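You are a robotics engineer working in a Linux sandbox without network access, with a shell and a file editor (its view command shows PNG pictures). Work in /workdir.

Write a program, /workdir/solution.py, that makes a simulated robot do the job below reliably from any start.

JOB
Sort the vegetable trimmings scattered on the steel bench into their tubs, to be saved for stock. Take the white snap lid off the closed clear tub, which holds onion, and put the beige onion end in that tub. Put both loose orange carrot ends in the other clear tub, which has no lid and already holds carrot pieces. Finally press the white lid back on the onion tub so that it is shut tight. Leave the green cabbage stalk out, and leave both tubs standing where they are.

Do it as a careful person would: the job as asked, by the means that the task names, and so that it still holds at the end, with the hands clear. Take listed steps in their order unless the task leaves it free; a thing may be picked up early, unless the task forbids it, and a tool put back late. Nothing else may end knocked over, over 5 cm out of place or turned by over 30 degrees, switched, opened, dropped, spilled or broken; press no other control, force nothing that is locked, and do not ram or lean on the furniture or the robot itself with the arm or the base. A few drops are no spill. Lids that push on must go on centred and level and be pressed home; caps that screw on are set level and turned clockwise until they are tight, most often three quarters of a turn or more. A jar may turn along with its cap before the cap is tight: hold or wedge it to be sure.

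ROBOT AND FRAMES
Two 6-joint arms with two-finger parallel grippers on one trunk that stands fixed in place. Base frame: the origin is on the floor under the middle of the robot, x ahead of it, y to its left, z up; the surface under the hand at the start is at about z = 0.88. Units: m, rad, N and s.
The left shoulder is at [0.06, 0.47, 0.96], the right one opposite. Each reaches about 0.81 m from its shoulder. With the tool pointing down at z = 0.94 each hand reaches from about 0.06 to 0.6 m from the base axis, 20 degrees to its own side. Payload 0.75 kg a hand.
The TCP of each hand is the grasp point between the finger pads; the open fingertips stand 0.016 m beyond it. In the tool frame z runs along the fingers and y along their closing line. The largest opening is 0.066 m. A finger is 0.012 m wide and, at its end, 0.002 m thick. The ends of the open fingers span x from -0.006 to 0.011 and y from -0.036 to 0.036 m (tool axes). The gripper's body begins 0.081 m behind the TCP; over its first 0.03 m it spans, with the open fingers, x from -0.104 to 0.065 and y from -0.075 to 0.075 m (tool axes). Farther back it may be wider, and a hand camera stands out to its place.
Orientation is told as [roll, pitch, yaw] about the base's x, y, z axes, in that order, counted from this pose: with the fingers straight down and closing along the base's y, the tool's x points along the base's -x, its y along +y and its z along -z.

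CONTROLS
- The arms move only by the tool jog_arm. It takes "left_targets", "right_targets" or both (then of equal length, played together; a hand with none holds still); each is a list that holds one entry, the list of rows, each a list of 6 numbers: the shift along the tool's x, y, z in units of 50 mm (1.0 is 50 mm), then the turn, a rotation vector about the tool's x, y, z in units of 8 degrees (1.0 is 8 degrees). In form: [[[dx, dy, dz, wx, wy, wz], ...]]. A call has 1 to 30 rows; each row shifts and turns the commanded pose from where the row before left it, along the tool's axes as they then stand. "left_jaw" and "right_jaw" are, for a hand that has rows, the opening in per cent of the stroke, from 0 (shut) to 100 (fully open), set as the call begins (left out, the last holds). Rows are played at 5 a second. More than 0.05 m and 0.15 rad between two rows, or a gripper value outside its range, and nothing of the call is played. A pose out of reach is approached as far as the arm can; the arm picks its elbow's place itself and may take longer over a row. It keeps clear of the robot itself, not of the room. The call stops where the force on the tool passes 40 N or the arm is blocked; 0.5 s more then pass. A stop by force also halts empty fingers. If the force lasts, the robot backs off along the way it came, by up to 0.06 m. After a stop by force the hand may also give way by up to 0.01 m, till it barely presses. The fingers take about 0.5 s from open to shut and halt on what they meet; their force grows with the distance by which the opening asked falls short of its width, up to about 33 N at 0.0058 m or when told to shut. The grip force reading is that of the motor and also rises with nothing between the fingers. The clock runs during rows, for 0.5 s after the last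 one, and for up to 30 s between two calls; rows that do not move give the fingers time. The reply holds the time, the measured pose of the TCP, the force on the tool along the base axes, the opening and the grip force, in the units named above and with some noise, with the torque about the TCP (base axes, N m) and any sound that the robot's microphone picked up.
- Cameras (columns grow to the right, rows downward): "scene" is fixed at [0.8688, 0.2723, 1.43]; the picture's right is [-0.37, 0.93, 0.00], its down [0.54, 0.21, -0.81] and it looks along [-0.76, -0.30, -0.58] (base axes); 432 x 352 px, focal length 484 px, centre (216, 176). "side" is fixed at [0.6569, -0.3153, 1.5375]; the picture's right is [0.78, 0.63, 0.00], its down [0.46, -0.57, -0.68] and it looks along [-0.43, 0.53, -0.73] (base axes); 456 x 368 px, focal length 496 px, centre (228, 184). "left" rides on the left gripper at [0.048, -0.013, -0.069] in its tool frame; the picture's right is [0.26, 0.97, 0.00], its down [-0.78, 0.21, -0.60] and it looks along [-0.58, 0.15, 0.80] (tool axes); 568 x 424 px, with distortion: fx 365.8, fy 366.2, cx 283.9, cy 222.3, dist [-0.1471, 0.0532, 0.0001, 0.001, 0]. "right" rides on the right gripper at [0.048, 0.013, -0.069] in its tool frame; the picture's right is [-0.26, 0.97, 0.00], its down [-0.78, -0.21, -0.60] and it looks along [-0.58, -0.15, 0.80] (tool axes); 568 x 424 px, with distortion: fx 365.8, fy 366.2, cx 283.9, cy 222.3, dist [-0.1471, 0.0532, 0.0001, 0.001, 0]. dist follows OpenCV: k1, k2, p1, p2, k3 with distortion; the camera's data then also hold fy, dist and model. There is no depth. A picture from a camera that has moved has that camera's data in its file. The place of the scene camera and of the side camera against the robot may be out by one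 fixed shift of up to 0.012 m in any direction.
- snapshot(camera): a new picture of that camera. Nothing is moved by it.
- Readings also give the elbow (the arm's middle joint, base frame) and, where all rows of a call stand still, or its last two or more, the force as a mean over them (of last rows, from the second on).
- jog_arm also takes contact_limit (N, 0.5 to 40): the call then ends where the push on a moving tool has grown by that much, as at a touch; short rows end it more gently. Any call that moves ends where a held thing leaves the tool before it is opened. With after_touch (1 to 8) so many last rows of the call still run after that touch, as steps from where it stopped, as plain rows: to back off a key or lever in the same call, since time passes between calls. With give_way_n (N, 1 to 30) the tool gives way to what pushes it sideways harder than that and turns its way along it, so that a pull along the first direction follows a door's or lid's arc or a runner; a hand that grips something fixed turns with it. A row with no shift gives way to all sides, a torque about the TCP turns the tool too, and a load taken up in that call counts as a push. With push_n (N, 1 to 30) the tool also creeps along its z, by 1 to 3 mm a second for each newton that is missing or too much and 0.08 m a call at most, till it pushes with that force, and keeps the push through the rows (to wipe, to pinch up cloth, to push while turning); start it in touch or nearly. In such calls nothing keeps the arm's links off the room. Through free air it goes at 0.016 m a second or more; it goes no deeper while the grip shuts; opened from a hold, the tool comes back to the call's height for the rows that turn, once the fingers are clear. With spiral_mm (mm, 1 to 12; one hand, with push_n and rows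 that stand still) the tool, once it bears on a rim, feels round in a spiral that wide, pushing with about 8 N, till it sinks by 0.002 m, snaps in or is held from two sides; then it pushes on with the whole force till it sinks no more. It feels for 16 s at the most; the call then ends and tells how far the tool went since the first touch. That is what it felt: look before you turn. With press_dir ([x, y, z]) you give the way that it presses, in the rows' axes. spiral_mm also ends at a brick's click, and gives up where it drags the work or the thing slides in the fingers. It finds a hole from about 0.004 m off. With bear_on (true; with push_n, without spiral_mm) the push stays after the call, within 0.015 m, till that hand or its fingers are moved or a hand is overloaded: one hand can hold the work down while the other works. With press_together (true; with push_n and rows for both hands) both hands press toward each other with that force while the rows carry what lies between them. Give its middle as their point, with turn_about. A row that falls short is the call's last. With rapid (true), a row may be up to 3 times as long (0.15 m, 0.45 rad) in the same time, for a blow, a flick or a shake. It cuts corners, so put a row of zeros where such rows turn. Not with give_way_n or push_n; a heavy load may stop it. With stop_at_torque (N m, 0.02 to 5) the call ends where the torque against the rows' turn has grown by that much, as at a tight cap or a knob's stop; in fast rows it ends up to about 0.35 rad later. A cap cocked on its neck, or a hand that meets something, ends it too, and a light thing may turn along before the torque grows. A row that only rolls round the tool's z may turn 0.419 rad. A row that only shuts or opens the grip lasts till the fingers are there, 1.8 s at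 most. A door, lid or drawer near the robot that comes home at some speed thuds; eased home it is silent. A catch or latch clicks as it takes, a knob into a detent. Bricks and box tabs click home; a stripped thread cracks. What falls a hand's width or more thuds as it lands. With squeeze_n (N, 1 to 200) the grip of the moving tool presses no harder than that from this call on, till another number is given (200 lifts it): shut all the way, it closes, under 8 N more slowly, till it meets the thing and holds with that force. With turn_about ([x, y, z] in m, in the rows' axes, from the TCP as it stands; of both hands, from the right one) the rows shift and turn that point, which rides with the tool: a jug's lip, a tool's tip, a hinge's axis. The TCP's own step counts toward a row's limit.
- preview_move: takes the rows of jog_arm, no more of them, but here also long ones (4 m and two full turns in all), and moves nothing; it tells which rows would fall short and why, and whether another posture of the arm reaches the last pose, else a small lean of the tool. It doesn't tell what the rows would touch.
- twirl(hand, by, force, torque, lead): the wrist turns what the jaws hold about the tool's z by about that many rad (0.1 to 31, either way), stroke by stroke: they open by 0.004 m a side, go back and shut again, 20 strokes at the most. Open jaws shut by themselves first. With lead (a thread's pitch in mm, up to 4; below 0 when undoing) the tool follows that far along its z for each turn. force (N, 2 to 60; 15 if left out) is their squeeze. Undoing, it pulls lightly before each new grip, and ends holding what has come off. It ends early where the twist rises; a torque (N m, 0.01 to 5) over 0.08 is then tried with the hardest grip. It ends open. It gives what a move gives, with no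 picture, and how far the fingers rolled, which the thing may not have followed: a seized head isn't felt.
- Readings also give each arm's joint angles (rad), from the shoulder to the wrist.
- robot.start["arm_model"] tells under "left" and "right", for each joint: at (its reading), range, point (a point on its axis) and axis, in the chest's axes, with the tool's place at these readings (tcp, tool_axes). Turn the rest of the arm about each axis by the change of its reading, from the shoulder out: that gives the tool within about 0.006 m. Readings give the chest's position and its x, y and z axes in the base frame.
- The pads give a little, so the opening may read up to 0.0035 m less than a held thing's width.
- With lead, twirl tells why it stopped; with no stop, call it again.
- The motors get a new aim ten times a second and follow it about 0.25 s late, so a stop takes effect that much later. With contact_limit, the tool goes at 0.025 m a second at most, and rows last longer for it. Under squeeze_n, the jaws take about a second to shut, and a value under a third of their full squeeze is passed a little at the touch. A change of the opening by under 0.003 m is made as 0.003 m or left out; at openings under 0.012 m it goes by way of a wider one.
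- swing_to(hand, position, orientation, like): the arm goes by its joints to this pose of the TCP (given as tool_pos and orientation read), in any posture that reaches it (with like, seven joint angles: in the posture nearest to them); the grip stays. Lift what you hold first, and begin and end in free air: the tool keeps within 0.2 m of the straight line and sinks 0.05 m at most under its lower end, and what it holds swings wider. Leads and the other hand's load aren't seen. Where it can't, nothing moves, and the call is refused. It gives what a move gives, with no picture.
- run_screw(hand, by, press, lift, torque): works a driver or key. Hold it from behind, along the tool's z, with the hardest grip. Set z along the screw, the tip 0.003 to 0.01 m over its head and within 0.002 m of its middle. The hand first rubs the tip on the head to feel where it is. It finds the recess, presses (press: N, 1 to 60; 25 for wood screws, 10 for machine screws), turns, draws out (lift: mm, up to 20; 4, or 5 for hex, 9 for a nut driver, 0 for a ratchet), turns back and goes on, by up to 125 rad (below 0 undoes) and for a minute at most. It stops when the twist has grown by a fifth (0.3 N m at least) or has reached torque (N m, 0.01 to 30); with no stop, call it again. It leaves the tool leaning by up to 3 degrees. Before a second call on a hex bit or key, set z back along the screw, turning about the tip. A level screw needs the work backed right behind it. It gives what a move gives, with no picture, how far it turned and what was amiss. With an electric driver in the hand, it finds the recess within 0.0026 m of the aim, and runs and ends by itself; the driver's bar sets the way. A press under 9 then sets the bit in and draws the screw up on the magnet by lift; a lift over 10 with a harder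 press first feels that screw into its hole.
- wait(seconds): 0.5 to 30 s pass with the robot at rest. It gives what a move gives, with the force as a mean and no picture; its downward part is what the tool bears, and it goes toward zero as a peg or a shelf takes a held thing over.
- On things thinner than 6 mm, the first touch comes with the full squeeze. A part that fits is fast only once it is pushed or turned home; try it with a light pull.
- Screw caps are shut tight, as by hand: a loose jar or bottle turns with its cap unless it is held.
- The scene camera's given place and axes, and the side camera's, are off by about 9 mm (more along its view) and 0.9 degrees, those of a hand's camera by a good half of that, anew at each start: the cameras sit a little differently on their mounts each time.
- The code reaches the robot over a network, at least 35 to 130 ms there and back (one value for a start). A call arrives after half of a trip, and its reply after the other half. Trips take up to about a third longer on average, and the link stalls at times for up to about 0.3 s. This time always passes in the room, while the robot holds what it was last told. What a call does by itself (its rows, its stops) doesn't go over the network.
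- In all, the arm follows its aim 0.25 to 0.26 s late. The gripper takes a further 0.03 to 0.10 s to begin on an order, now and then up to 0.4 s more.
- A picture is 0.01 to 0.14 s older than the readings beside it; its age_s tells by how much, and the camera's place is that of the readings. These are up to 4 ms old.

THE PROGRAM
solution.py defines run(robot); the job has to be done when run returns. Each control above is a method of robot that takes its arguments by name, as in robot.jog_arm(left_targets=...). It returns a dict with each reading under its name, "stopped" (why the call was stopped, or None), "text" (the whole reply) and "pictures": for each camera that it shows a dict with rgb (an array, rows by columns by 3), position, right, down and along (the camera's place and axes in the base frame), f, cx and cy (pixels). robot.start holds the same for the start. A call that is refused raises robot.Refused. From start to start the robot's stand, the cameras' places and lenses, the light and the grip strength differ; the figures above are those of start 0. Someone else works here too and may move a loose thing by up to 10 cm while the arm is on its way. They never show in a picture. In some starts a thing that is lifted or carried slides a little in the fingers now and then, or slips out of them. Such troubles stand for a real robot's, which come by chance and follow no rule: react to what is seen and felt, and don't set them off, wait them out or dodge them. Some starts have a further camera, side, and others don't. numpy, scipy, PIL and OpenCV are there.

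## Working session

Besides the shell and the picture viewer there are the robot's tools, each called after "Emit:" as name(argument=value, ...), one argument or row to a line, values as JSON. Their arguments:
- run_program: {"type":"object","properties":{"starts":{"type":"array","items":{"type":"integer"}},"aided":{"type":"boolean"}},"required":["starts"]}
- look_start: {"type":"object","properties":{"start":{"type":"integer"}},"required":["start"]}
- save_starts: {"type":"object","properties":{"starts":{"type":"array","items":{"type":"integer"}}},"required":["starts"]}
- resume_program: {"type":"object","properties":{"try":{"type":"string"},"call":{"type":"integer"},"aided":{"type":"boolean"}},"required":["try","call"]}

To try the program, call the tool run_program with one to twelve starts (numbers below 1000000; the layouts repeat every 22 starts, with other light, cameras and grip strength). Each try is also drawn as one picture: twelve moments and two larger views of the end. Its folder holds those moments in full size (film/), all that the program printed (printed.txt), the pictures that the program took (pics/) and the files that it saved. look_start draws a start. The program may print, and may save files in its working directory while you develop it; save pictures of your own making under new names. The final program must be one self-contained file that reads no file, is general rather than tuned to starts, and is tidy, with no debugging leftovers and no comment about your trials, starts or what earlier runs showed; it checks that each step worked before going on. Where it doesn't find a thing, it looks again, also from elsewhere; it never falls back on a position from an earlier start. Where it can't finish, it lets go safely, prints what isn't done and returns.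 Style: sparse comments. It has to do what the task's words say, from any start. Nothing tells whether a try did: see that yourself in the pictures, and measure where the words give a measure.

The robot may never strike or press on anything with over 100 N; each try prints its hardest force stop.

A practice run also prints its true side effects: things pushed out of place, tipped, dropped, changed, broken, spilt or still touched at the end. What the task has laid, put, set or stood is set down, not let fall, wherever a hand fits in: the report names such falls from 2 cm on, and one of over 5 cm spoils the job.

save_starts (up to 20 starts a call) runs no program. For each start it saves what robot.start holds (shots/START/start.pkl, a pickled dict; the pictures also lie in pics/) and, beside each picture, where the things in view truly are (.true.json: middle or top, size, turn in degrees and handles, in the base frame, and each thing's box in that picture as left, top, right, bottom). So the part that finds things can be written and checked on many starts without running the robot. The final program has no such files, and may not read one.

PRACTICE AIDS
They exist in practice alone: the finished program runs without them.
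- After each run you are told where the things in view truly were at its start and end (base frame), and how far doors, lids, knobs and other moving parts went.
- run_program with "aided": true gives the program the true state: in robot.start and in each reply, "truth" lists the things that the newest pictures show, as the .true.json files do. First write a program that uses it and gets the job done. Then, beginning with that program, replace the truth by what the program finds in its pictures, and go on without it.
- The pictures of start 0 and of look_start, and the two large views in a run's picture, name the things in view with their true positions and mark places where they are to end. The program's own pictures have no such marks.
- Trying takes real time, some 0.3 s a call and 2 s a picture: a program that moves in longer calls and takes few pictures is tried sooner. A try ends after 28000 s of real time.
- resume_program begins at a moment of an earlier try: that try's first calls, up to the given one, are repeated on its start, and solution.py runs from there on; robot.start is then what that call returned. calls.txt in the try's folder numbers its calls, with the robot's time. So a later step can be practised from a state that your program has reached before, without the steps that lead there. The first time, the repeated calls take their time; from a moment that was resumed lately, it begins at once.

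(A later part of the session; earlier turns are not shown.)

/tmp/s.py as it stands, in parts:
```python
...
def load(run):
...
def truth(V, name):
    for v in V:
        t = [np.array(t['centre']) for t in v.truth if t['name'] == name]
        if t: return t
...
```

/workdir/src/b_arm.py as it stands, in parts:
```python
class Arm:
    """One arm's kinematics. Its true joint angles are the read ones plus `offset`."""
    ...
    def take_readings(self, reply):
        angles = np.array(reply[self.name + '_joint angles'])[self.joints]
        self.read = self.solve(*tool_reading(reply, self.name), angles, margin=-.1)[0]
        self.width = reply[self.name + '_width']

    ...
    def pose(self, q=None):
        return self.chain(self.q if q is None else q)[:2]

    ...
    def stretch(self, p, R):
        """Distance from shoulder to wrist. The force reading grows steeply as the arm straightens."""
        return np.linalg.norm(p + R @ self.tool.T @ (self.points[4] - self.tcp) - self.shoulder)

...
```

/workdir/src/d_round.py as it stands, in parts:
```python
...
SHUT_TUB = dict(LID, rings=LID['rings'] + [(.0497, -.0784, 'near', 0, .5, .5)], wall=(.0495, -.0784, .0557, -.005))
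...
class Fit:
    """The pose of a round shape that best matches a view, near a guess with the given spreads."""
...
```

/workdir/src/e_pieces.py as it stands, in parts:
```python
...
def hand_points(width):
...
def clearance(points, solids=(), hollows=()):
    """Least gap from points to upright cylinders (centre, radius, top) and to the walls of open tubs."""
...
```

```bash
cd /workdir/src; cat g_job.py z_dev.py; cat /tmp/s.py /tmp/tr.py
```

```text
SURVEY = [(.40, 0.), (.40, .20), (.40, .38), (.30, .10), (.30, .28), (.52, .12), (.30, -.08), (.28, .45), (.52, .32)]
ANGLES = [dict(dip=85), dict(dip=65, roll=-70, skew=15), dict(dip=65, roll=80, skew=-10)]


class Job(Rig):
    def __init__(self, robot):
        super().__init__(robot)
        self.onion_tub = self.carrot_tub = self.white = None
        self.sightings = []
        self.inward = {self.left: -80, self.right: 100}

    def survey(self):
        for x, y in SURVEY:
            view = self.look_at(self.left, np.array([x, y, BENCH]), .35)
            if view:
                yield view

    def find_shut_tub(self):
        """Finds the lidded tub and, from several views of it, the arms' joint offsets."""
        for view in self.survey():
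            for found in search(view, SHUT_TUB)[:2]:
                fits = self.circle(self.left, found.centre)
                if len(fits) < 2:
                    continue
                self.white = white_of(fits[0])
                self.sightings.append(fits)
                self.recalibrate()
                self.park(self.left)
                fits += self.circle(self.right, self.onion_tub)
                self.recalibrate()
                return
        raise Failed('the tub with the white lid was not found')

    def circle(self, arm, centre):
        views = (self.look_at(arm, centre - UP * .02, .24, **angle) for angle in ANGLES)
        fits = [Fit(view, SHUT_TUB, centre, .015, .06) for view in views if view]
        note('circle', [(f.centre.round(3), round(f.share, 2), len(f.points)) for f in fits])
        return [f for f in fits if f.good]

    def recalibrate(self):
        self.onion_tub = calibrate(self.arms, self.sightings)[-1]
        note('cal', self.onion_tub, np.degrees(self.left.offset).round(1), np.degrees(self.right.offset).round(1))

    def see_open_tub(self, centre, **angle):
        view = self.look_at(self.left, centre - UP * .04, .25, **angle)
        fit = view and Fit(view, OPEN_TUB, centre, [.01, .01, .003], .012)
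        if fit: note('open tub', fit.centre, fit.share, len(fit.points))
        return fit.centre if fit and fit.good and len(fit.points) > 60 else None

    def find_open_tub(self, last, other):
        """Looks where the tub was last, then all over the bench; `other` is the tub that is not meant."""
        for angle in ANGLES if last is not None else ():
            centre = self.see_open_tub(last, **angle)
            if centre is not None:
                return centre
        for view in self.survey():
            for found in search(view, OPEN_TUB):
                centre = self.see_open_tub(at_height(found.centre, LID_Z)) if apart(found.centre, other) > .1 else None
                if centre is not None:
                    return centre
        raise Failed('an open tub was not found')

    def rim_pose(self, arm, centre, r, dz, dip):
        """The hand on its side, its lower fingertip r from the lid's axis and dz above its middle."""
        R = pointing(self.inward[arm], dip, -90 * arm.side)
        return centre - heading(self.inward[arm]) * r + UP * dz - R @ arm.lower_tip(), R

    def both_to_rim(self, centres, r, dz, dip, rows=4, push=None, **options):
        paths = {arm: arm.line(*self.rim_pose(arm, centres[arm], r, dz, dip), rows=rows) for arm in self.arms}
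        loads = None if push is None else {arm: np.r_[heading(self.inward[arm]) * push, arm.lower_tip()] for arm in self.arms}
        done = self.play(paths, loads=loads, **options)
        note('rim', r, dz, dip, push, [((arm.pose()[0] + arm.pose()[1] @ arm.lower_tip() - centres[arm]) * 1000 @ np.array([-heading(self.inward[arm]), heading(self.inward[arm] + 90), UP]).T).round(1) for arm in self.arms])
        return done

    def reach_rim(self, arm):
        """Brings a fingertip below the lid's skirt; returns the lid's middle as this hand sees it."""
        q = arm.posture(*self.rim_pose(arm, self.onion_tub, .12, .08, 25))
        if q is None:
            raise Failed('the lidded tub is out of reach')
        self.travel(arm, q, jaw=OPEN)
        for r, dz, dip in ((.105, .05, 20), (.085, .02, 15)):
            self.move(arm, *self.rim_pose(arm, self.onion_tub, r, dz, dip))
            fit = Fit(self.look(arm), SHUT_TUB, self.onion_tub, .006, .03)
            note('side', fit.centre, np.degrees(fit.tilt), fit.share, len(fit.points))
            if not fit.good or apart(fit.centre, self.onion_tub) > .015:
                return None
            self.sightings[-1].append(fit)
            self.recalibrate()
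        self.move(arm, *self.rim_pose(arm, self.onion_tub, .071, -.010, 14), step=.01, tries=2)
        fit = Fit(self.look(arm), SHUT_TUB, self.onion_tub, .003, .012)
        note('near', fit.centre, np.degrees(fit.tilt), fit.share, len(fit.points))
        return fit.centre if fit.good else None

    def tip_radius(self, centres):
        tips = {arm: arm.pose()[0] + arm.pose()[1] @ arm.lower_tip() for arm in self.arms}
        return np.mean([(centres[arm] - tips[arm]) @ heading(self.inward[arm]) for arm in self.arms])

    def pry(self, centres):
        """Both lower fingertips press on the wall under the skirt and lever it up."""
        for r, dz in ((.062, -.010), (.056, -.010), (.056, .001), (.056, .001)):
            self.both_to_rim(centres, r, dz, 14, touching=r < .06)
        self.sounds = ''
        for push, dip in ((8, 14), (14, 14), (17, 16), (19, 19), (21, 22), (24, 24), (27, 26), (30, 28), (32, 31)):
            if not self.both_to_rim(centres, self.tip_radius(centres), .001, dip, 3, push) or 'pop' in self.sounds:
                break
        note('POP', 'pop' in self.sounds, push, dip)
        for share, dz in ((.5, -.005), (0, -.007)):
            self.both_to_rim(centres, self.tip_radius(centres), dz, 14, 4, push * share)
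        return 'pop' in self.sounds

    def take_lid(self):
        left, right = self.arms
        centres = {arm: self.reach_rim(arm) for arm in (right, left)}
        if any(c is None for c in centres.values()):
            raise Failed('lost the lid')
        if not self.pry(centres):
            raise Failed('the lid did not come off')
        self.both_to_rim(centres, .056, .022, 14, 8, touching=True)
        self.both_to_rim(centres, .051, .040, 9, 6, touching=True)
        self.look(right)
        self.play({arm: [arm.q] for arm in self.arms}, jaw=.023, hold=3, touching=True)
        self.grip(right, 0, squeeze_n=200)
        self.shift(left, -heading(self.inward[left]) * .025 - UP * .003, step=.008)
        self.shift(left, -heading(self.inward[left]) * .02 + UP * .09, jaw=OPEN)
        self.look(left)
        self.lid_in_hand = np.array([.003, 0, .067])
        self.shift(right, -heading(self.inward[right]) * .19 + UP * .01, step=.015)

    def holds_lid(self):
        return .004 < self.right.width < .014

    def tubs(self):
        return [self.onion_tub, self.carrot_tub]

    def pieces(self, view):
        pieces = find_pieces(view, self.white, self.tubs())
        note('pieces', [(p.kind, p.whole, p.centre.round(3), round(p.across % 180)) for p in pieces])
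        return [p for p in pieces if min(apart(p.centre, tub) for tub in self.tubs()) > TUB_R]

    def find_piece(self, kind):
        for view in self.survey():
            for piece in self.pieces(view):
                if piece.kind == kind:
                    return piece
        return None

    def pick(self, piece):
        left = self.left
        solids = [(tub, TUB_R, RIM) for tub in self.tubs()]
        for _ in range(4):
            p, R, opening = plan_grasp(left, piece, solids)
            self.travel(left, left.posture(p - R[:, 2] * .10, R), jaw=OPEN)
            seen = [other for other in self.pieces(self.look(left)) if other.kind == piece.kind]
            if not seen:
                return False
            last, piece = piece, min(seen, key=lambda other: apart(other.centre, piece.centre))
            if apart(last.centre, piece.centre) < .012 and abs(np.sin(np.radians(last.across - piece.across))) < .25:
                break
        p, R, opening = plan_grasp(left, piece, solids)
        self.move(left, p - R[:, 2] * .06, R, jaw=opening)
        self.move(left, p - R[:, 2] * .02, R, step=.015)
        self.move(left, p, R, step=.008, touching=True)
        note('grasp miss', (left.pose()[0] - p) * 1000)
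        self.grip(left, 0, hold=5, squeeze_n=14)
        self.shift(left, -R[:, 2] * .11, step=.015)
        return left.width > .008

    def put(self, tub):
        left = self.left
        p, R = plan_release(left, tub, BENCH + .05, [(other, TUB_R, RIM) for other in self.tubs() if other is not tub])
        self.travel(left, left.posture(p - R[:, 2] * .10, R))
        self.move(left, p - R[:, 2] * .06, R, step=.015)
        self.move(left, p - R[:, 2] * .025, R, step=.012)
        self.move(left, p, R, step=.005, touching=True, contact_limit=8)
        note('put miss', (left.pose()[0] - p) * 1000)
        held = left.width > .008
        self.grip(left, left.width + .010)
        self.move(left, p - R[:, 2] * .11, R, step=.015)
        return held

    def sort(self):
        for kind, count in (('onion', 1), ('carrot', 2)):
            for _ in range(count + 5):
                piece = self.find_piece(kind)
                if piece is None:
                    break
                if self.pick(piece):
                    count -= self.put(self.onion_tub if kind == 'onion' else self.carrot_tub)
                if count == 0:
                    break

    def lid_pose(self, centre, dip):
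        R = pointing(self.inward[self.right], dip, 90)
        return centre - R @ self.lid_in_hand, R

    def lay_lid(self):
        left, right = self.arms
        inward = heading(self.inward[right])
        tub = self.onion_tub = self.find_open_tub(self.onion_tub, self.carrot_tub)
        view = self.look_at(left, tub + UP * .0, .28, dip=85)
        fit = Fit(view, OPEN_TUB, tub, [.005, .005, .002], .01)
        note('tub', fit.centre, fit.share)
        if fit.good:
            tub = fit.centre
        self.move(right, *self.lid_pose(tub + inward * .005 + UP * .035, 10), step=.015)
        p, R = right.pose()
        fit = Fit(self.look(left), LID, p + R @ self.lid_in_hand, .008, .04, tilt=turn_vector(R @ pointing(self.inward[right], 0, 90).T)[:2])
        note('held lid', fit.centre, np.degrees(fit.tilt), fit.share, len(fit.points), (fit.centre - p) @ R)
        if fit.good:
            self.lid_in_hand = (fit.centre - p) @ R
        self.move(right, *self.lid_pose(tub + inward * .006 + UP * .022, 10), step=.005)
        self.move(right, *self.lid_pose(tub + inward * .006 + UP * .010, 10), step=.004, touching=True)
        self.look(left)
        self.move(right, *self.lid_pose(tub - inward * .001 + UP * .010, 10), step=.003, touching=True)
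        self.look(left)
        self.grip(right, .0145)
        self.shift(right, -inward * .03, step=.003)
        self.shift(right, -inward * .03 + UP * .06)
        fit = Fit(self.look(left), SHUT_TUB, tub, .008, .03)
        note('laid', fit.centre, np.degrees(fit.tilt), fit.share, len(fit.points))
        self.onion_tub = fit.centre

    def press_lid(self):
        right = self.right
        self.park(self.left)
        R = pointing(bearing(self.onion_tub - right.shoulder), 52)
        self.shift(right, UP * .05, jaw=0)
        self.travel(right, right.posture(self.onion_tub + UP * .09 - R @ TIP, R), jaw=0)
        self.look(right)
        p = self.onion_tub + UP * .006 - R @ TIP
        self.move(right, p + UP * .02, R)
        self.move(right, p, R, step=.005, touching=True)
        self.sounds = ''
        for push in range(6, 37, 3):
            path = right.line(at_height(p, right.pose()[0][2] - .0005), R, rows=2)
            if not self.play({right: path}, loads={right: np.r_[-UP * push, TIP]}) or 'snap' in self.sounds:
                break
        note('SNAP', self.sounds, push)
        self.shift(right, UP * .03, step=.01)
        self.shift(right, UP * .08)
        self.look(right)
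        self.park(right)

    def do(self):
        self.park(self.right)
        self.find_shut_tub()
        self.park(self.right)
        self.carrot_tub = self.find_open_tub(None, self.onion_tub)
        self.park(self.left)
        self.take_lid()
        self.sort()
        self.lay_lid()
        self.press_lid()


def run(robot):
    try:
        Job(robot).do()
    except Failed as why:
        print('Not done:', why)
import pickle, sys
np.set_printoptions(precision=4, suppress=True, linewidth=200)
class Recorder:
    def __init__(s, robot):
        s._r = robot; s.start = robot.start; s.Refused = robot.Refused; s.log = [('start', {}, robot.start)]; s.last = robot.start
        s.f = open('trace.txt', 'w')
    def __getattr__(s, name):
        def call(**k):
            r = getattr(s._r, name)(**k); s.log.append((name, dict(k), r))
            line = f"#{len(s.log)-1} {'<'.join(f.f_code.co_name for f in frames()[1:5])} "
            if 'left_tool_pos' in r:
                s.last = r
                for h in ('left', 'right'):
                    if h + '_targets' in k: line += f"{h} n={len(k[h+'_targets'][0])} p={r[h+'_tool_pos']} F={r[h+'_contact_force']} w={r[h+'_width']} "
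                line += f"t={r['t']} {r['stopped'] or ''} {[l for l in r['text'].split(chr(10)) if not l.startswith(('t:', 'left', 'right', 'chest'))] or ''}"
            else:
                line += k.get('camera', '') + ' ' + ' '.join(f"{t['name'].replace('food ', '')}={t['centre']}/{t['tilt']}" for t in r.get('truth', []) if t['name'].startswith(('food', 'onion', 'carrot')))
            s.f.write(line + '\n'); s.f.flush()
            return r
        return call
    def truth(s, name):
        for n, k, r in s.log[::-1]:
            t = [t for t in r.get('truth', []) if t['name'] == name]
            if t: return t
def frames():
    f = sys._getframe(2); out = []
    while f: out.append(f); f = f.f_back
    return out
def note(*a):
    print('     ', *[np.round(x, 4) if isinstance(x, (float, np.ndarray)) else x for x in a], file=REC.f, flush=True)
_run = run
def run(robot):
    global REC
    REC = Recorder(robot)
    try: _run(REC)
    finally: pickle.dump(REC.log, open('log.pkl', 'wb'))
import glob, pickle, sys
exec(''.join(open(f).read() for f in sorted(glob.glob('/workdir/src/[a-w]_*.py'))))
np.set_printoptions(precision=4, suppress=True, linewidth=200)
def note(*a): print('     ', *[np.round(x, 4) if isinstance(x, (float, np.ndarray)) else x for x in a])
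def load(run):
    L = pickle.load(open(glob.glob(f'/workdir/runs/{run}/log.pkl')[0], 'rb')); st = L[0][2]
    arms = {n: Arm(st, n) for n in ('left', 'right')}; V = []; T = {}
    for n in arms: v = View(st['pictures'][n], arms[n]); v.truth = st.get('truth', []); v.call = 0; V.append(v)
    for i, (name, k, r) in enumerate(L[1:], 1):
        if 'left_tool_pos' in r:
            for a in arms.values(): a.take_readings(r)
        elif k.get('camera') in arms:
            v = View(r['pictures'][k['camera']], arms[k['camera']]); v.truth = r.get('truth', []); v.call = i; v.width = arms[k['camera']].width; V.append(v)
    return arms, V
def truth(V, name):
    for v in V:
        t = [np.array(t['centre']) for t in v.truth if t['name'] == name]
        if t: return t
def sheet(ims, cols, scale=1., out='/tmp/v.png'):
    ims = [cv2.resize(i, None, fx=scale, fy=scale, interpolation=cv2.INTER_AREA if scale < 1 else cv2.INTER_CUBIC) for i in ims]
    while len(ims) % cols: ims.append(ims[0] * 0)
    cv2.imwrite(out, np.vstack([np.hstack(ims[i:i + cols]) for i in range(0, len(ims), cols)])[..., ::-1])
def draw(f, im=None, col=(255, 0, 0)):
    im = f.view.rgb.copy() if im is None else im
    P = outline(f.view, f.shape, f.centre, f.tilt)[0]
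    for u in f.pixels(np.r_[f.centre, f.tilt][None], P)[0]: cv2.circle(im, tuple(np.round(u).astype(int)), 1, col, -1)
    for u in f.edges: cv2.circle(im, tuple(np.round(u).astype(int)), 1, (0, 255, 0), -1)
    return im
import sys,re,glob
run=glob.glob(f'/workdir/runs/{sys.argv[1]}')[0]; a=int(sys.argv[2]) if len(sys.argv)>2 else 0; b=int(sys.argv[3]) if len(sys.argv)>3 else 9999
full=len(sys.argv)>4
n=0; last={}
for l in open(run+'/trace.txt'):
    l=l.rstrip()
    m=re.match(r'#(\d+) (\S+) (.*)',l)
    if m:
        n=int(m[1]); fn=[x for x in m[2].split('<') if x not in('play','<genexpr>','<dictcomp>','genexpr>','','do','run','call')]
        rest=m[3]
        if ' n=' not in rest:
            T=re.findall(r'([a-z ]+)=(\[[^\]]*\]/\d+)',rest); ch=[]
            for k,v in T:
                if (k,v) not in last: ch.append(k.strip()+v.replace(' ','').replace('0.','.'))
                last[(k,v)]=1
            l=f"#{n} {rest.split()[0]} pic "+' '.join(ch)
        else:
            if not full and not re.search(r"t=[\d.]+ +\S",rest): continue
            l=f"#{n} {'<'.join(fn[:2])} "+rest.replace(', ',',').replace('0.','.') if False else f"#{n} {'<'.join(fn[:2])} "+rest.replace(', ',',')
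    else: l='   '+re.sub(r'\s+',' ',l).replace('array','').replace('np.float64','').replace('np.True_','T').replace('np.False_','F').replace(', ',',').replace('( ','(').replace('[ ','[')
    if a<=n<=b: print(l[:260])
```

```bash
cd /workdir; ls runs | tail -12; python3 /tmp/tr.py 023_start3 | cut -c1-220
```

```text
022_start2
022_start3
022_start4
022_start5
022_start6
022_start7
023_start0
023_start1
023_start2
023_start3
024_start1
025_start0
#3 left pic left tub[.45,-.02,.921]/0 onion end[.349,.059,.89]/9 carrot end[.352,.153,.889]/15 tub[.45,.24,.921]/0 carrot end[.455,.11,.888]/24 tub lid[.45,-.02,.961]/0
#5 left pic 
#7 left pic 
#9 left pic 
#11 left pic 
#13 left pic 
#15 left pic 
    circle [(([0.453,-0.02 ,0.96 ]),(0.77),68),(([0.453,-0.02 ,0.96 ]),(0.82),84),(([0.452,-0.018,0.957]),(0.84),75)]
    cal [0.4576 -0.0313 0.9623] [0.3 0.4 0.3 -0.2 -3.1 -1.6] [-0. -0. -0. -0. 0. 0.]
#18 right pic right tub[.45,-.02,.921]/0
#20 right pic 
#22 right pic 
    circle [(([0.45 ,-0.024,0.958]),(0.88),85),(([0.45 ,-0.023,0.957]),(0.99),108),(([0.452,-0.024,0.959]),(0.84),79)]
    cal [0.4579 -0.0296 0.9623] [0.2 0.3 0.4 -0.2 -3. -1.6] [-1.1 -0.4 0.2 0.5 -0.3 2. ]
#25 left pic 
#27 left pic 
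#29 left pic 
    open tub [0.4619 0.2355 0.9588] 0.8523 127
#33 right pic 
    side [0.4556 -0.0266 0.9629] [0.0004 0.0609] 0.9643 81
    cal [0.4606 -0.0272 0.9618] [-0.1 0.3 0.4 -0.2 -3. -1.5] [-1.2 0. -0.2 0.7 -0.7 1.9]
#35 right pic 
    side [0.4606 -0.0269 0.9612] [0.059 0.0988] 0.9143 64
    cal [0.4606 -0.0271 0.9618] [-0.2 0.3 0.4 -0.2 -3. -1.5] [-1.2 0. -0.2 0.7 -0.6 1.8]
#38 right pic 
    near [0.4609 -0.0267 0.9619] [0.15 0.3003] 0.9867 74
#41 left pic 
    side [0.4626 -0.0207 0.9484] [3.415 0.9855] 0.7041 69
    cal [0.4572 -0.0241 0.9622] [-0.3 0.2 -0.5 0.4 -0.9 -2. ] [-0.8 -0. -0.2 0.7 -0.6 1.9]
#43 left pic 
    side [0.4579 -0.0258 0.9622] [2.4477 1.7982] 0.6923 63
    cal [0.4584 -0.0253 0.9627] [-0.3 0.4 -0.9 0.4 -0.9 -2.3] [-1. -0.1 -0.2 0.7 -0.6 1.9]
#46 left pic 
    near [0.4566 -0.0218 0.9621] [-0.4448 0.1157] 0.9167 77
    rim 0.062 -0.01 14 None [([63.1,1.2,-11.9]),([63.1,1.5,-11.5])]
    rim 0.056 -0.01 14 None [([55.9,1.1,-8.4]),([55.3,-1.9,-8.1])]
    rim 0.056 0.001 14 None [([56.9,1.1,-3.4]),([55.4,0.1,-4.2])]
    rim 0.056 0.001 14 None [([56.5,1.7,-3.5]),([55.3,-0.1,-2.6])]
    rim 0.0559 0.001 14 8 [([53. ,-3.7,1.3]),([54.1,0.8,-3.6])]
    rim 0.0536 0.001 14 14 [([53.2,0.5,-0.1]),([52.9,0.3,-2.6])]
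#53 both_to_rim<pry left n=3 p=[0.4409,0.035,0.996] F=[-5.6,24.5,-8.8] w=0.0659 right n=3 p=[0.4633,-0.0787,0.9899] F=[3.2,-22.4,-9.3] w=0.0659 t=81.5  ['heard: pop']
    rim 0.053 0.001 16 17 [([51.7,-0.6,-0.7]),([53. ,1.4,-5.1])]
    POP True 17 16
    rim 0.0524 -0.005 14 8.5 [([52.9,1.3,-3.6]),([52.5,1.4,-5. ])]
    rim 0.0527 -0.007 14 0 [([53.7,2.5,-6.4]),([53.5,-1.4,-5.2])]
    rim 0.056 0.022 14 None [([57.1,5.1,17.5]),([54.7,0.9,18. ])]
    rim 0.051 0.04 9 None [([50.6,-1.2,36.9]),([50.4,1.1,35.7])]
#58 right pic right tub[.451,-.02,.921]/0 tub lid[.447,-.023,1.003]/1
#63 left pic left tub[.451,-.02,.921]/0 tub lid[.447,-.024,1.026]/9
#66 left pic tub lid[.481,-.211,1.034]/9
    pieces [('carrot',T,([0.459,0.102,0.89 ]),176),('onion',T,([0.356,0.054,0.89 ]),175)]
#68 left pic tub lid[.482,-.211,1.034]/10
    pieces [('carrot',F,([0.458,0.099,0.89 ]),5),('onion',T,([0.356,0.056,0.89 ]),175)]
    grasp miss [-0.0792 0.5338 -0.9605]
#77 move<put left n=9 p=[0.4491,-0.0233,0.9668] F=[1.9,-3.5,1.4] w=0.0327 t=120.5 stopped in row 6 (left hand): the force on the tool changed by as much as was asked; the commanded pose now lies on the row's line,as far 
    put miss [-2.4417 2.0567 39.9581]
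#81 left pic left tub[.439,-.009,.921]/0 onion end[.456,-.006,.901]/47 tub lid[.482,-.212,1.032]/11
    pieces [('carrot',T,([0.46 ,0.103,0.89 ]),176),('onion',F,([0.473,-0.024,0.89 ]),115)]
#83 left pic 
    pieces [('carrot',T,([0.459,0.105,0.89 ]),171),('onion',F,([0.455,-0.044,0.89 ]),85)]
    grasp miss [-0.3494 0.0268 -0.3907]
    put miss [-0.8453 0.8372 -0.4211]
#96 left pic carrot end[.459,.223,.9]/29 tub lid[.482,-.213,1.031]/12
    pieces [('onion',F,([0.472,-0.024,0.89 ]),114)]
#98 left pic tub lid[.482,-.213,1.03]/12
    pieces [('carrot',T,([0.361,0.147,0.89 ]),5),('carrot',F,([0.469,0.229,0.89 ]),122),('cabbage',T,([0.378,0.353,0.89 ]),161)]
#100 left pic 
    pieces [('carrot',T,([0.359,0.15 ,0.89 ]),6),('carrot',F,([0.469,0.214,0.89 ]),38)]
    grasp miss [-0.7722 -0.0383 0.232 ]
    put miss [-1.3393 0.4467 -0.7661]
#113 left pic carrot end[.447,.243,.905]/30 carrot end[.46,.223,.896]/42 tub lid[.482,-.213,1.029]/13
    open tub [0.4443 -0.0119 0.9649] 0.7286 102
#115 left pic tub lid[.482,-.213,1.029]/14
    tub [0.445 -0.0125 0.9657] 0.6835
#117 left pic tub lid[.434,-.011,1.0]/16
    held lid [0.4408 -0.0152 1.0055] [-12.9358 0.2102] 0.7302 46 [0.0098 -0.003 0.0598]
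#120 left pic tub lid[.436,-.001,.974]/16
#122 left pic left tub[.438,-.014,.921]/0 onion end[.455,-.011,.901]/47 tub lid[.435,-.007,.973]/14
#126 left pic left tub[.446,-.083,.921]/0 onion end[.463,-.08,.901]/47 tub lid[.445,-.075,1.003]/38
    laid [0.4626 -0.0087 0.9666] [0.2495 0.1266] 0.2692 28
#130 right pic right tub[.464,-.123,.921]/0 onion end[.483,-.131,.902]/55 tub lid[.499,-.046,1.057]/143
#138 press_lid right n=2 p=[0.4395,-0.0215,0.9005] F=[-5.3,-5.6,-0.8] w=0.0 t=210.7 stopped in row 2 (right hand): the held thing left the tool; the commanded pose is now the measured one ['stopped in row 2 (right hand):
    SNAP 21
#141 right pic 
```

```bash
cd /workdir; cat src/x1.py src/x2.py; python3 /tmp/tr.py 025_start1 20 | cut -c1-220; ls runs/025_start1/pics
```

```text
def run(robot):
    rig = Rig(robot); L, R = rig.arms
    print(L.eye.quality, R.eye.quality)
    rig.park(R)
    t = robot.truth('food tub lid'); c = np.array(t[0]['centre']) if t else np.array([.41, 0, .961])
    for y in (.35, .18, .0):
        rig.look_at(L, np.array([.40, y, BENCH]), .36)
    t = robot.truth('food tub lid'); c = np.array(t[0]['centre']) if t else c
    for arm in rig.arms:
        if arm is R:
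            rig.look_at(L, c + [0, .26, -.04], .24, roll=0); rig.look_at(L, c + [0, .26, -.04], .26, dip=70, roll=70)
            rig.look_at(L, c + [-.1, .079, -.07], .22); rig.look_at(L, c + [0.005, .13, -.07], .22)
            rig.park(L)
            for y in (-.3, -.1): rig.look_at(R, np.array([.40, y, BENCH]), .36)
        for dip, roll, skew in ((85, 0, 0), (65, -70, 15), (65, 80, -10)):
            rig.look_at(arm, c - UP * .02, .23, dip, roll, skew)
def run(robot):
    for c in ('right', 'left', 'scene'): r = robot.snapshot(camera=c)
    print([(t['name'], t['centre'], t['tilt']) for t in robot.truth('food tub') + robot.truth('food tub lid')])
    print(robot.truth('food tub lid'), robot.truth('food tub'))Traceback (most recent call last):
  File "/tmp/tr.py", line 2, in <module>
    run=glob.glob(f'/workdir/runs/{sys.argv[1]}')[0]; a=int(sys.argv[2]) if len(sys.argv)>2 else 0; b=int(sys.argv[3]) if len(sys.argv)>3 else 9999
        ~~~~~~~~~~~~~~~~~~~~~~~~~~~~~~~~~~~~~~~~~^^^
IndexError: list index out of range
ls: cannot access 'runs/025_start1/pics': No such file or directory
```

```bash
cd /workdir; python3 /tmp/tr.py 023_start1 44 66 full | cut -c1-230; ls dev; cat runs/024_start1/printed.txt | cut -c1-900
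```

```text
#44 both_to_rim<pry left n=3 p=[0.3977,0.048,0.9982] F=[8.0,3.6,-5.2] w=0.0659 right n=3 p=[0.4235,-0.0883,1.0045] F=[1.4,-11.8,-7.9] w=0.0659 t=64.1
    rim 0.0567 0.001 14 8 [([57.3,-0.2,-3.9]),([54.9,1.5,-0.8])]
#45 both_to_rim<pry left n=3 p=[0.3995,0.0464,1.002] F=[-1.0,18.4,-7.2] w=0.0659 right n=3 p=[0.4241,-0.0899,1.0031] F=[-1.4,-16.6,-8.8] w=0.0659 t=65.3
    rim 0.0561 0.001 14 14 [([54.8,1.3,-0.1]),([57. ,1. ,-2.3])]
#46 both_to_rim<pry left n=3 p=[0.3987,0.0451,1.0004] F=[-2.8,25.0,-8.7] w=0.0659 right n=3 p=[0.4231,-0.0876,1.0036] F=[3.6,-24.0,-7.3] w=0.0659 t=66.4
    rim 0.0559 0.001 16 17 [([55.5,0.9,-2. ]),([55.9,1.3,-2. ])]
#47 both_to_rim<pry left n=3 p=[0.3922,0.0377,1.0029] F=[-1.9,19.7,-9.7] w=0.0659 right n=3 p=[0.4148,-0.0787,1.0012] F=[5.3,-17.3,-10.0] w=0.0659 t=67.6  ['heard: pop']
    rim 0.0557 0.001 19 19 [([51.3,-6.3,0.4]),([48.3,8.2,-4.5])]
    POP True 19 19
#48 both_to_rim<pry left n=4 p=[0.3997,0.0424,0.9958] F=[-0.4,8.3,6.2] w=0.0659 right n=4 p=[0.4211,-0.0828,0.9998] F=[-3.3,-11.5,3.9] w=0.0659 t=69.0
    rim 0.0498 -0.005 14 9.5 [([51.2,0.8,-6.3]),([49.2,3.5,-5.4])]
#49 both_to_rim<pry left n=4 p=[0.3978,0.0421,0.9898] F=[0.7,1.5,2.4] w=0.0659 right n=4 p=[0.4274,-0.0857,0.9987] F=[1.6,-0.5,5.4] w=0.0659 t=70.3
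    rim 0.0502 -0.007 14 0 [([51.4,-1.4,-12.3]),([52.7,-2.8,-6.5])]
#50 both_to_rim<take_lid left n=8 p=[0.3987,0.0486,1.0193] F=[-1.1,0.1,-9.9] w=0.0659 right n=8 p=[0.4252,-0.0918,1.0241] F=[-0.9,1.5,-9.1] w=0.0659 t=72.5
    rim 0.056 0.022 14 None [([57.8,1.9,17. ]),([58.6,0.1,18.6])]
#51 both_to_rim<take_lid left n=6 p=[0.3986,0.047,1.0368] F=[11.2,-10.9,-4.5] w=0.0659 right n=6 p=[0.424,-0.0866,1.0445] F=[4.1,1.1,-7.9] w=0.0659 t=74.2
    rim 0.051 0.04 9 None [([52.5,0.5,35.2]),([49.3,0.5,39.6])]
#52 right pic right tub[.403,-.021,.921]/0 tub lid[.397,-.009,.966]/6
#53 take_lid left n=4 p=[0.3981,0.0479,1.037] F=[5.3,-5.3,-3.9] w=0.0232 right n=4 p=[0.4235,-0.0865,1.0467] F=[1.8,0.4,-7.5] w=0.0227 t=76.0
#54 grip<take_lid right n=5 p=[0.4235,-0.0866,1.0473] F=[7.8,4.2,-6.3] w=0.0 t=77.8
#55 move<shift left n=4 p=[0.3936,0.0745,1.0297] F=[11.8,-9.9,-4.7] w=0.0232 t=79.1
#56 move<shift left n=4 p=[0.3885,0.0953,1.1194] F=[0.0,-1.1,-7.7] w=0.0659 t=80.7
#57 left pic left tub[.403,-.021,.921]/0
#58 move<shift right n=13 p=[0.4512,-0.2754,1.0576] F=[-14.7,0.9,-1.6] w=0.0 t=83.9
#59 travel<look_at left n=15 p=[0.3187,0.0939,1.1057] F=[-9.2,13.8,-9.8] w=0.0659 t=87.5
#60 left pic 
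    pieces [('carrot',T,([0.398,0.107,0.89 ]),173)]
#61 travel<look_at left n=5 p=[0.3437,0.2281,1.1338] F=[13.9,-13.0,9.2] w=0.0659 t=89.4
#62 left pic 
    pieces [('carrot',F,([0.299,0.153,0.89 ]),4),('carrot',F,([0.384,0.233,0.89 ]),1),('carrot',F,([0.402,0.115,0.89 ]),37),('carrot',F,([0.418,0.245,0.89 ]),13),('onion',T,([0.296,0.059,0.89 ]),171)]
#63 travel<pick left n=13 p=[0.3026,0.0768,0.9992] F=[2.7,-2.1,5.4] w=0.0659 t=93.2
#64 left pic 
    pieces [('carrot',F,([0.399,0.104,0.89 ]),163),('onion',T,([0.296,0.061,0.89 ]),172)]
#65 move<pick left n=2 p=[0.2986,0.0685,0.961] F=[1.3,-1.4,5.2] w=0.0579 t=94.7
#66 move<pick left n=3 p=[0.2999,0.0631,0.9216] F=[1.5,-1.7,5.5] w=0.0579 t=95.9
cam.py
e1.py
e10.py
e11.py
e12.py
e2.py
e3.py
e4.py
e5.py
e6.py
e7.py
e8.py
e9.py
edges.py
exp.py
eye.py
kin.py
lib0.py
mk.sh
mont.py
[('food tub', [0.394, -0.02, 0.955], 7), ('food tub', [0.4, 0.24, 0.921], 0), ('food tub lid', [0.392, -0.025, 0.996], 7)]
[{'name': 'food tub lid', 'centre': [0.392, -0.025, 0.996], 'size': [0.122, 0.122, 0.01], 'yaw': 89.0, 'tilt': 7, 'foot_top_z': [0.982, 1.009]}] [{'name': 'food tub', 'centre': [0.394, -0.02, 0.955], 'size': [0.114, 0.114, 0.082], 'yaw': 89.0, 'tilt': 7, 'foot_top_z': [0.906, 1.004]}, {'name': 'food tub', 'centre': [0.4, 0.24, 0.921], 'size': [0.114, 0.114, 0.082], 'yaw': 90.0, 'tilt': 0, 'foot_top_z': [0.88, 0.962]}]
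```

```bash
cd /workdir; python3 /tmp/tr.py 023_start3 56 64 full | cut -c1-200;  python3 /tmp/tr.py 023_start3 116 127 full | cut -c1-200; cat > /tmp/p.py <<'E'
import sys,glob,pickle,cv2,numpy as np
run=glob.glob(f'/workdir/runs/{sys.argv[1]}')[0]; cols=int(sys.argv[2]); sc=float(sys.argv[3])
L=pickle.load(open(run+'/log.pkl','rb')); ims=[]
for a in sys.argv[4:]:
    i,*box=a.split(':'); i=int(i); r=L[i][2]
    for c,p in r['pictures'].items():
        im=np.ascontiguousarray(p['rgb'])
        if box: x0,y0,x1,y1=map(int,box[0].split(',')); im=im[y0:y1,x0:x1]
        im=cv2.resize(im,(int(568*sc),int(424*sc)),interpolation=cv2.INTER_AREA if sc*568<im.shape[1] else cv2.INTER_CUBIC); cv2.putText(im,f'{i} {c}',(4,14),0,.5,(255,0,0),1); ims.append(im)
while len(ims)%cols: ims.append(ims[0]*0)
cv2.imwrite('/tmp/v.png',np.vstack([np.hstack(ims[i:i+cols]) for i in range(0,len(ims),cols)])[...,::-1])
E
python3 /tmp/p.py 023_start3 3 0.75 58 63 117 120 122 126
```

```text
#56 both_to_rim<take_lid left n=8 p=[0.4454,0.042,1.0139] F=[-1.7,0.1,-9.0] w=0.0659 right n=8 p=[0.4645,-0.0817,1.0126] F=[4.9,2.6,-7.4] w=0.0659 t=86.5
    rim 0.056 0.022 14 None [([57.1,5.1,17.5]),([54.7,0.9,18. ])]
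#57 both_to_rim<take_lid left n=6 p=[0.44,0.0379,1.0326] F=[16.2,-11.1,-2.9] w=0.0659 right n=6 p=[0.4643,-0.0805,1.0294] F=[14.7,8.3,-4.4] w=0.0659 t=88.3
    rim 0.051 0.04 9 None [([50.6,-1.2,36.9]),([50.4,1.1,35.7])]
#58 right pic right tub[.451,-.02,.921]/0 tub lid[.447,-.023,1.003]/1
#59 take_lid left n=4 p=[0.4391,0.0381,1.0334] F=[15.1,-9.0,-4.2] w=0.0234 right n=4 p=[0.4643,-0.0807,1.0297] F=[10.3,4.9,-4.9] w=0.0234 t=90.0
#60 grip<take_lid right n=5 p=[0.464,-0.0804,1.0341] F=[10.9,6.1,-3.3] w=0.0084 t=91.8
#61 move<shift left n=4 p=[0.4348,0.0623,1.0284] F=[15.4,-9.9,-3.7] w=0.0234 t=93.1
#62 move<shift left n=4 p=[0.4327,0.0835,1.1182] F=[-1.8,-0.8,-8.6] w=0.0659 t=94.5
#63 left pic left tub[.451,-.02,.921]/0 tub lid[.447,-.024,1.026]/9
#64 move<shift right n=13 p=[0.499,-0.2662,1.0429] F=[-16.3,0.3,0.2] w=0.0074 t=97.8
#116 move<lay_lid right n=15 p=[0.4497,-0.0655,1.0158] F=[-13.6,-8.1,1.0] w=0.0072 t=183.7
#117 left pic tub lid[.434,-.011,1.0]/16
    held lid [0.4408 -0.0152 1.0055] [-12.9358 0.2102] 0.7302 46 [0.0098 -0.003 0.0598]
#118 move<lay_lid right n=5 p=[0.4539,-0.0559,1.0002] F=[-14.5,-9.2,1.6] w=0.0072 t=185.7
#119 move<lay_lid right n=4 p=[0.4528,-0.0559,0.9901] F=[1.7,1.1,7.5] w=0.0072 t=187.0
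#120 left pic tub lid[.436,-.001,.974]/16
#121 move<lay_lid right n=3 p=[0.4515,-0.0616,0.9874] F=[16.4,10.7,-3.6] w=0.007 t=188.3
#122 left pic left tub[.438,-.014,.921]/0 onion end[.455,-.011,.901]/47 tub lid[.435,-.007,.973]/14
#123 grip<lay_lid right n=5 p=[0.4518,-0.0637,0.9856] F=[13.3,6.7,-3.6] w=0.0141 t=189.9
#124 move<shift right n=10 p=[0.4551,-0.0922,0.9811] F=[16.3,8.7,-5.3] w=0.0141 t=192.5
#125 move<shift right n=3 p=[0.4597,-0.1236,1.0406] F=[0.0,1.0,-8.4] w=0.0141 t=193.7
#126 left pic left tub[.446,-.083,.921]/0 onion end[.463,-.08,.901]/47 tub lid[.445,-.075,1.003]/38
    laid [0.4626 -0.0087 0.9666] [0.2495 0.1266] 0.2692 28
#127 travel<park left n=10 p=[0.2965,0.3843,1.1558] F=[11.1,-5.3,10.0] w=0.0659 t=196.7
```

View /tmp/v.png

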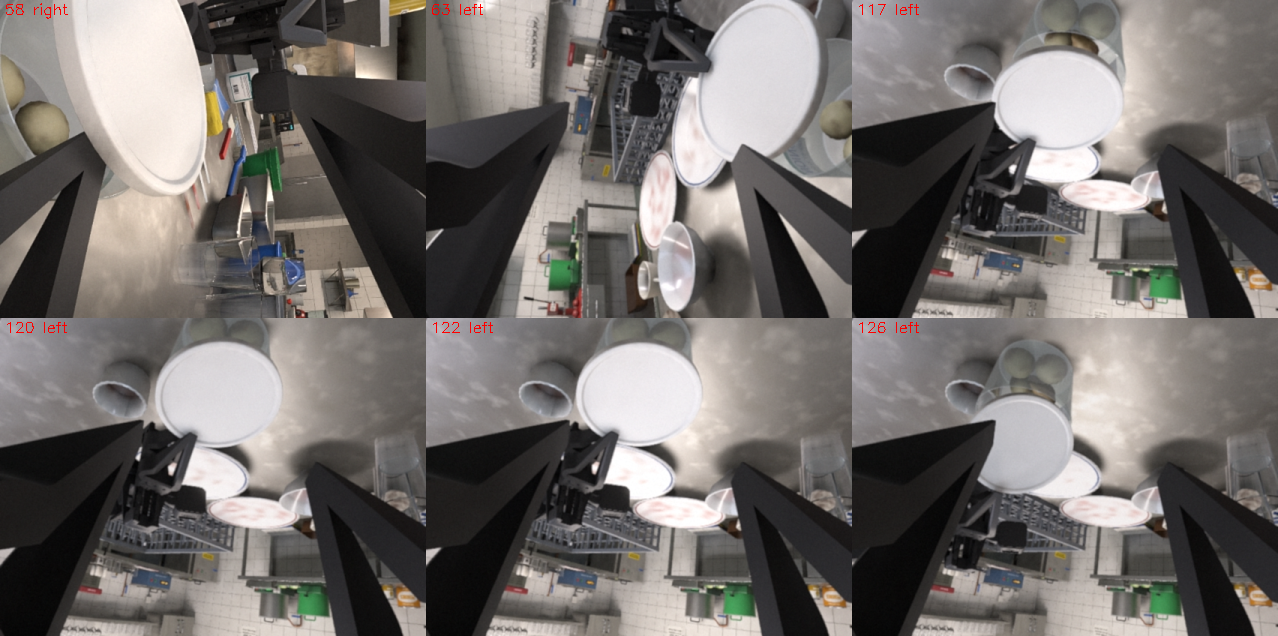

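```bash
cd /workdir; python3 /tmp/tr.py 023_start3 68 82 full | cut -c1-150; cat > /tmp/w1.py <<'E'
exec(open('/tmp/s.py').read())
L = pickle.load(open('/workdir/runs/023_start3/log.pkl','rb')); a=Arm(L[0][2],'left'); a.offset=np.radians([-0.3,0.4,-0.9,0.4,-0.9,-2.3])
tub=np.array([0.4584,-0.0253,0.9627])
for i in range(73,80):
    r=L[i][2]
    if 'left_tool_pos' not in r: continue
    a.take_readings(r); p,R=a.pose(); pts=p+hand_points(a.width)@R.T
    print(i,(p-tub)*1000,R[:,2],R[:,0],round(clearance(pts,[],[tub])*1000,1),a.stretch(p,R),a.q)
E
python3 /tmp/w1.py; python3 /tmp/p.py 023_start3 2 0.8 68 81
```

```text
#68 left pic tub lid[.482,-.211,1.034]/10
    pieces [('carrot',F,([0.458,0.099,0.89 ]),5),('onion',T,([0.356,0.056,0.89 ]),175)]
#69 move<pick left n=2 p=[0.3487,0.0676,0.9566] F=[2.6,-3.9,6.8] w=0.058 t=105.6
#70 move<pick left n=3 p=[0.3517,0.0621,0.9181] F=[3.4,-3.6,6.4] w=0.058 t=106.8
#71 move<pick left n=3 p=[0.3502,0.0595,0.8975] F=[4.2,-3.8,6.9] w=0.058 t=108.0
    grasp miss [-0.0792 0.5338 -0.9605]
#72 grip<pick left n=6 p=[0.3512,0.0592,0.8966] F=[0.2,3.2,3.4] w=0.0327 t=111.4
#73 move<shift left n=8 p=[0.3535,0.0787,1.0024] F=[-1.7,2.1,-9.2] w=0.0327 t=113.5
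#74 travel<put left n=8 p=[0.4093,0.0252,1.0007] F=[13.3,-16.8,1.9] w=0.0327 t=116.1
#75 move<put left n=3 p=[0.4298,0.0045,0.9817] F=[-12.1,15.7,-1.7] w=0.0327 t=117.2
#76 move<put left n=4 p=[0.4441,-0.0162,0.9694] F=[-11.5,13.5,11.0] w=0.0327 t=118.6
#77 move<put left n=9 p=[0.4491,-0.0233,0.9668] F=[1.9,-3.5,1.4] w=0.0327 t=120.5 stopped in row 6 (left hand): the force on the tool changed by as mu
    put miss [-2.4417 2.0567 39.9581]
#78 grip<put left n=5 p=[0.4505,-0.0228,0.9698] F=[-3.7,5.0,0.3] w=0.0424 t=122.7
#79 move<put left n=6 p=[0.4072,0.0306,1.0067] F=[13.2,-16.3,1.6] w=0.0428 t=124.5
#80 travel<look_at left n=9 p=[0.3122,0.0993,1.1119] F=[-0.9,0.4,-10.5] w=0.0657 t=126.8
#81 left pic left tub[.439,-.009,.921]/0 onion end[.456,-.006,.901]/47 tub lid[.482,-.212,1.032]/11
    pieces [('carrot',T,([0.46 ,0.103,0.89 ]),176),('onion',F,([0.473,-0.024,0.89 ]),115)]
#82 travel<pick left n=7 p=[0.4404,0.1085,1.0015] F=[-18.4,17.1,-7.7] w=0.0657 t=129.4
73 [-99.5737  99.5419  41.7466] [-0.0211 -0.1619 -0.9866] [ 0.0929  0.9822 -0.1632] 72.2 0.5313862409249648 [ 0.8757  0.4078  1.1973  0.1208  1.4262 -0.8015]
74 [-43.5932  46.9105  42.5878] [ 0.4013 -0.5045 -0.7645] [ 0.4367  0.839  -0.3245] 21.9 0.4853924050191978 [ 0.9021  0.3207  1.4784 -0.0047  0.6424 -1.0379]
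75 [-23.0284  26.4629  23.4662] [ 0.4165 -0.5133 -0.7503] [ 0.4391  0.8363 -0.3284] 7.7 0.5006801610251929 [ 0.8975  0.4244  1.3915 -0.0111  0.604  -1.0363]
76 [-8.7236  6.0166 11.1248] [ 0.4262 -0.5314 -0.7321] [ 0.4413  0.8286 -0.3445] 1.9 0.5150822487673674 [ 0.8991  0.5107  1.3042 -0.0068  0.5777 -1.0325]
77 [-3.7342 -0.9821  8.5163] [ 0.4288 -0.5377 -0.726 ] [ 0.4466  0.8247 -0.347 ] 2.9 0.5208509934127031 [ 0.8993  0.5401  1.2675 -0.0037  0.576  -1.0384]
78 [-2.3284 -0.4398 11.5392] [ 0.4295 -0.5399 -0.7239] [ 0.4462  0.8238 -0.3496] 4.8 0.5216582015512311 [ 0.8961  0.538   1.2622  0.0019  0.5804 -1.0436]
79 [-45.7512  52.2554  48.5601] [ 0.3984 -0.4911 -0.7747] [ 0.4308  0.8458 -0.3147] 30.4 0.48592490183852294 [ 0.9011  0.3045  1.4754 -0.0132  0.6775 -1.0312]
```

View /tmp/v.png

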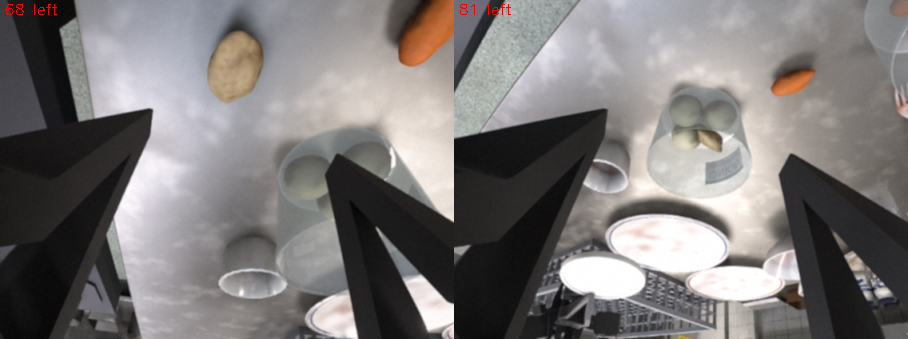

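```bash
cd /workdir; cat > /tmp/w2.py <<'E'
exec(open('/tmp/s.py').read())
import time
# side views from the whole runs: refit with scattered guesses
cases=[]
for run in ('023_start0','023_start1','023_start2','023_start3'):
    arms,V=load(run); c=truth(V,'food tub lid')
    for v in V:
        p,R=v.arm.pose(v.read)
        if R[2,2]>-.5 and v.call<48 and v.call>0: cases.append((run,v,c))
rng=np.random.default_rng(1); t=time.time(); n=0
for run,v,c in cases:
    out=[]
    for k in range(4):
        f=Fit(v,SHUT_TUB,c+rng.normal(0,.004,3),.018,.06); n+=1
        out.append(f"{f.share:.2f}/{len(f.points)} {((f.centre-c)*1000).round(0).astype(int)} {np.degrees(f.tilt).round(0).astype(int)}")
    print(run[-1],v.call,v.arm.name[0],' | '.join(out))
print((time.time()-t)/n)
E
python3 /tmp/w2.py
```

```text
Traceback (most recent call last):
  File "/tmp/w2.py", line 14, in <module>
    f=Fit(v,SHUT_TUB,c+rng.normal(0,.004,3),.018,.06); n+=1
  File "<string>", line 345, in __init__
ValueError: all the input arrays must have same number of dimensions, but the array at index 0 has 2 dimension(s) and the array at index 1 has 1 dimension(s)
```

```bash
cd /workdir; sed -i "s/c=truth(V,'food tub lid')/c=truth(V,'food tub lid')[0]/" /tmp/w2.py; python3 /tmp/w2.py
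```

```text
0 27 r 0.93/83 [ 7 -1  5] [1 0] | 0.93/83 [ 7 -1  5] [1 0] | 0.93/83 [ 7 -1  5] [1 0] | 0.93/83 [ 7 -1  5] [1 0]
0 29 r 0.94/77 [ 7 -2  3] [1 1] | 0.94/77 [ 7 -2  3] [1 1] | 0.94/77 [ 7 -2  3] [1 1] | 0.94/77 [ 7 -2  3] [1 1]
0 32 r 0.93/75 [ 7 -3  2] [1 1] | 0.93/75 [ 7 -3  2] [1 1] | 0.93/75 [ 7 -3  2] [1 1] | 0.93/75 [ 7 -3  2] [1 1]
0 35 l 0.88/81 [ 8  2 18] [-4  4] | 0.69/64 [ 9  1 17] [-5  4] | 0.89/81 [ 8  2 18] [-4  4] | 0.59/56 [13 -6 15] [-2  5]
0 37 l 0.81/70 [13  5 16] [-4  5] | 0.81/70 [13  5 16] [-4  5] | 0.83/71 [13  5 16] [-4  5] | 0.84/72 [13  5 16] [-4  5]
0 40 l 0.82/63 [12 17 29] [-3  2] | 0.84/65 [12 17 29] [-3  2] | 0.85/68 [17  8 15] [-4  5] | 0.83/64 [12 17 29] [-3  2]
1 27 r 0.96/85 [ 9  0 14] [3 0] | 0.96/85 [ 9  0 14] [3 0] | 0.96/85 [ 9  0 14] [3 0] | 0.96/85 [ 9  0 14] [3 0]
1 29 r 1.00/84 [11 -3 13] [3 0] | 1.00/84 [11 -3 13] [3 0] | 1.00/84 [11 -3 13] [3 0] | 1.00/84 [11 -3 13] [3 0]
1 31 r 0.93/74 [12 -4 12] [2 0] | 0.94/76 [12 -4 12] [2 0] | 0.93/75 [12 -4 12] [2 0] | 0.93/74 [12 -4 12] [2 0]
1 34 l 0.91/89 [5 1 9] [-2  1] | 0.91/89 [5 1 9] [-2  1] | 0.91/89 [5 1 9] [-2  1] | 0.91/89 [5 1 9] [-2  1]
1 36 l 0.87/79 [7 2 8] [-2  1] | 0.87/79 [7 3 8] [-2  1] | 0.87/79 [7 2 8] [-2  1] | 0.87/79 [7 2 8] [-2  1]
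1 39 l 0.91/80 [8 4 7] [-2  1] | 0.91/80 [8 4 7] [-2  1] | 0.91/80 [8 4 7] [-2  1] | 0.92/81 [8 4 7] [-2  1]
2 27 r 0.98/89 [ 5 -1  3] [ 1 -1] | 0.98/89 [ 5 -1  3] [ 1 -1] | 0.98/89 [ 5 -1  3] [ 1 -1] | 0.98/89 [ 5 -1  3] [ 1 -1]
2 29 r 0.99/82 [ 5 -1  2] [ 1 -1] | 0.99/82 [ 5 -1  2] [ 1 -1] | 0.99/82 [ 5 -1  2] [ 1 -1] | 0.99/82 [ 5 -1  2] [ 1 -1]
2 31 r 0.95/75 [ 5 -2  1] [ 1 -1] | 0.95/75 [ 5 -2  1] [ 1 -1] | 0.95/75 [ 5 -2  1] [ 1 -1] | 0.95/75 [ 5 -2  1] [ 1 -1]
2 34 l 0.92/78 [8 5 4] [ 0 -1] | 0.92/78 [8 5 4] [ 0 -1] | 0.92/78 [8 5 4] [ 0 -1] | 0.92/78 [8 5 4] [ 0 -1]
3 33 r 0.96/82 [-2  0 -3] [ 0 -2] | 0.96/82 [-2  0 -3] [ 0 -2] | 0.96/82 [-2  0 -3] [ 0 -2] | 0.96/82 [-2  0 -3] [ 0 -2]
3 35 r 0.99/72 [-3  0 -3] [ 0 -2] | 0.97/71 [-3  0 -3] [ 0 -2] | 0.99/72 [-3  0 -3] [ 0 -2] | 0.97/71 [-3  0 -3] [ 0 -2]
3 38 r 1.00/77 [-3  0 -2] [ 0 -1] | 1.00/77 [-3  0 -2] [ 0 -1] | 1.00/77 [-3  0 -2] [ 0 -1] | 1.00/77 [-3  0 -2] [ 0 -1]
3 41 l 0.74/73 [-5 -6  0] [3 3] | 0.73/72 [-5 -6  0] [3 3] | 0.74/73 [-5 -6  0] [3 3] | 0.72/71 [-5 -6  0] [3 3]
3 43 l 0.77/68 [-5 -3  0] [-1  2] | 0.76/67 [-5 -3  0] [-1  2] | 0.76/67 [-5 -3  0] [-1  2] | 0.76/67 [-5 -3  0] [-1  2]
3 46 l 0.67/59 [  1 -11   0] [1 3] | 0.84/71 [-4 -3  0] [-1  3] | 0.84/71 [-4 -3  0] [-1  3] | 0.84/71 [-4 -3  0] [-1  3]
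0.4083832935853438
```

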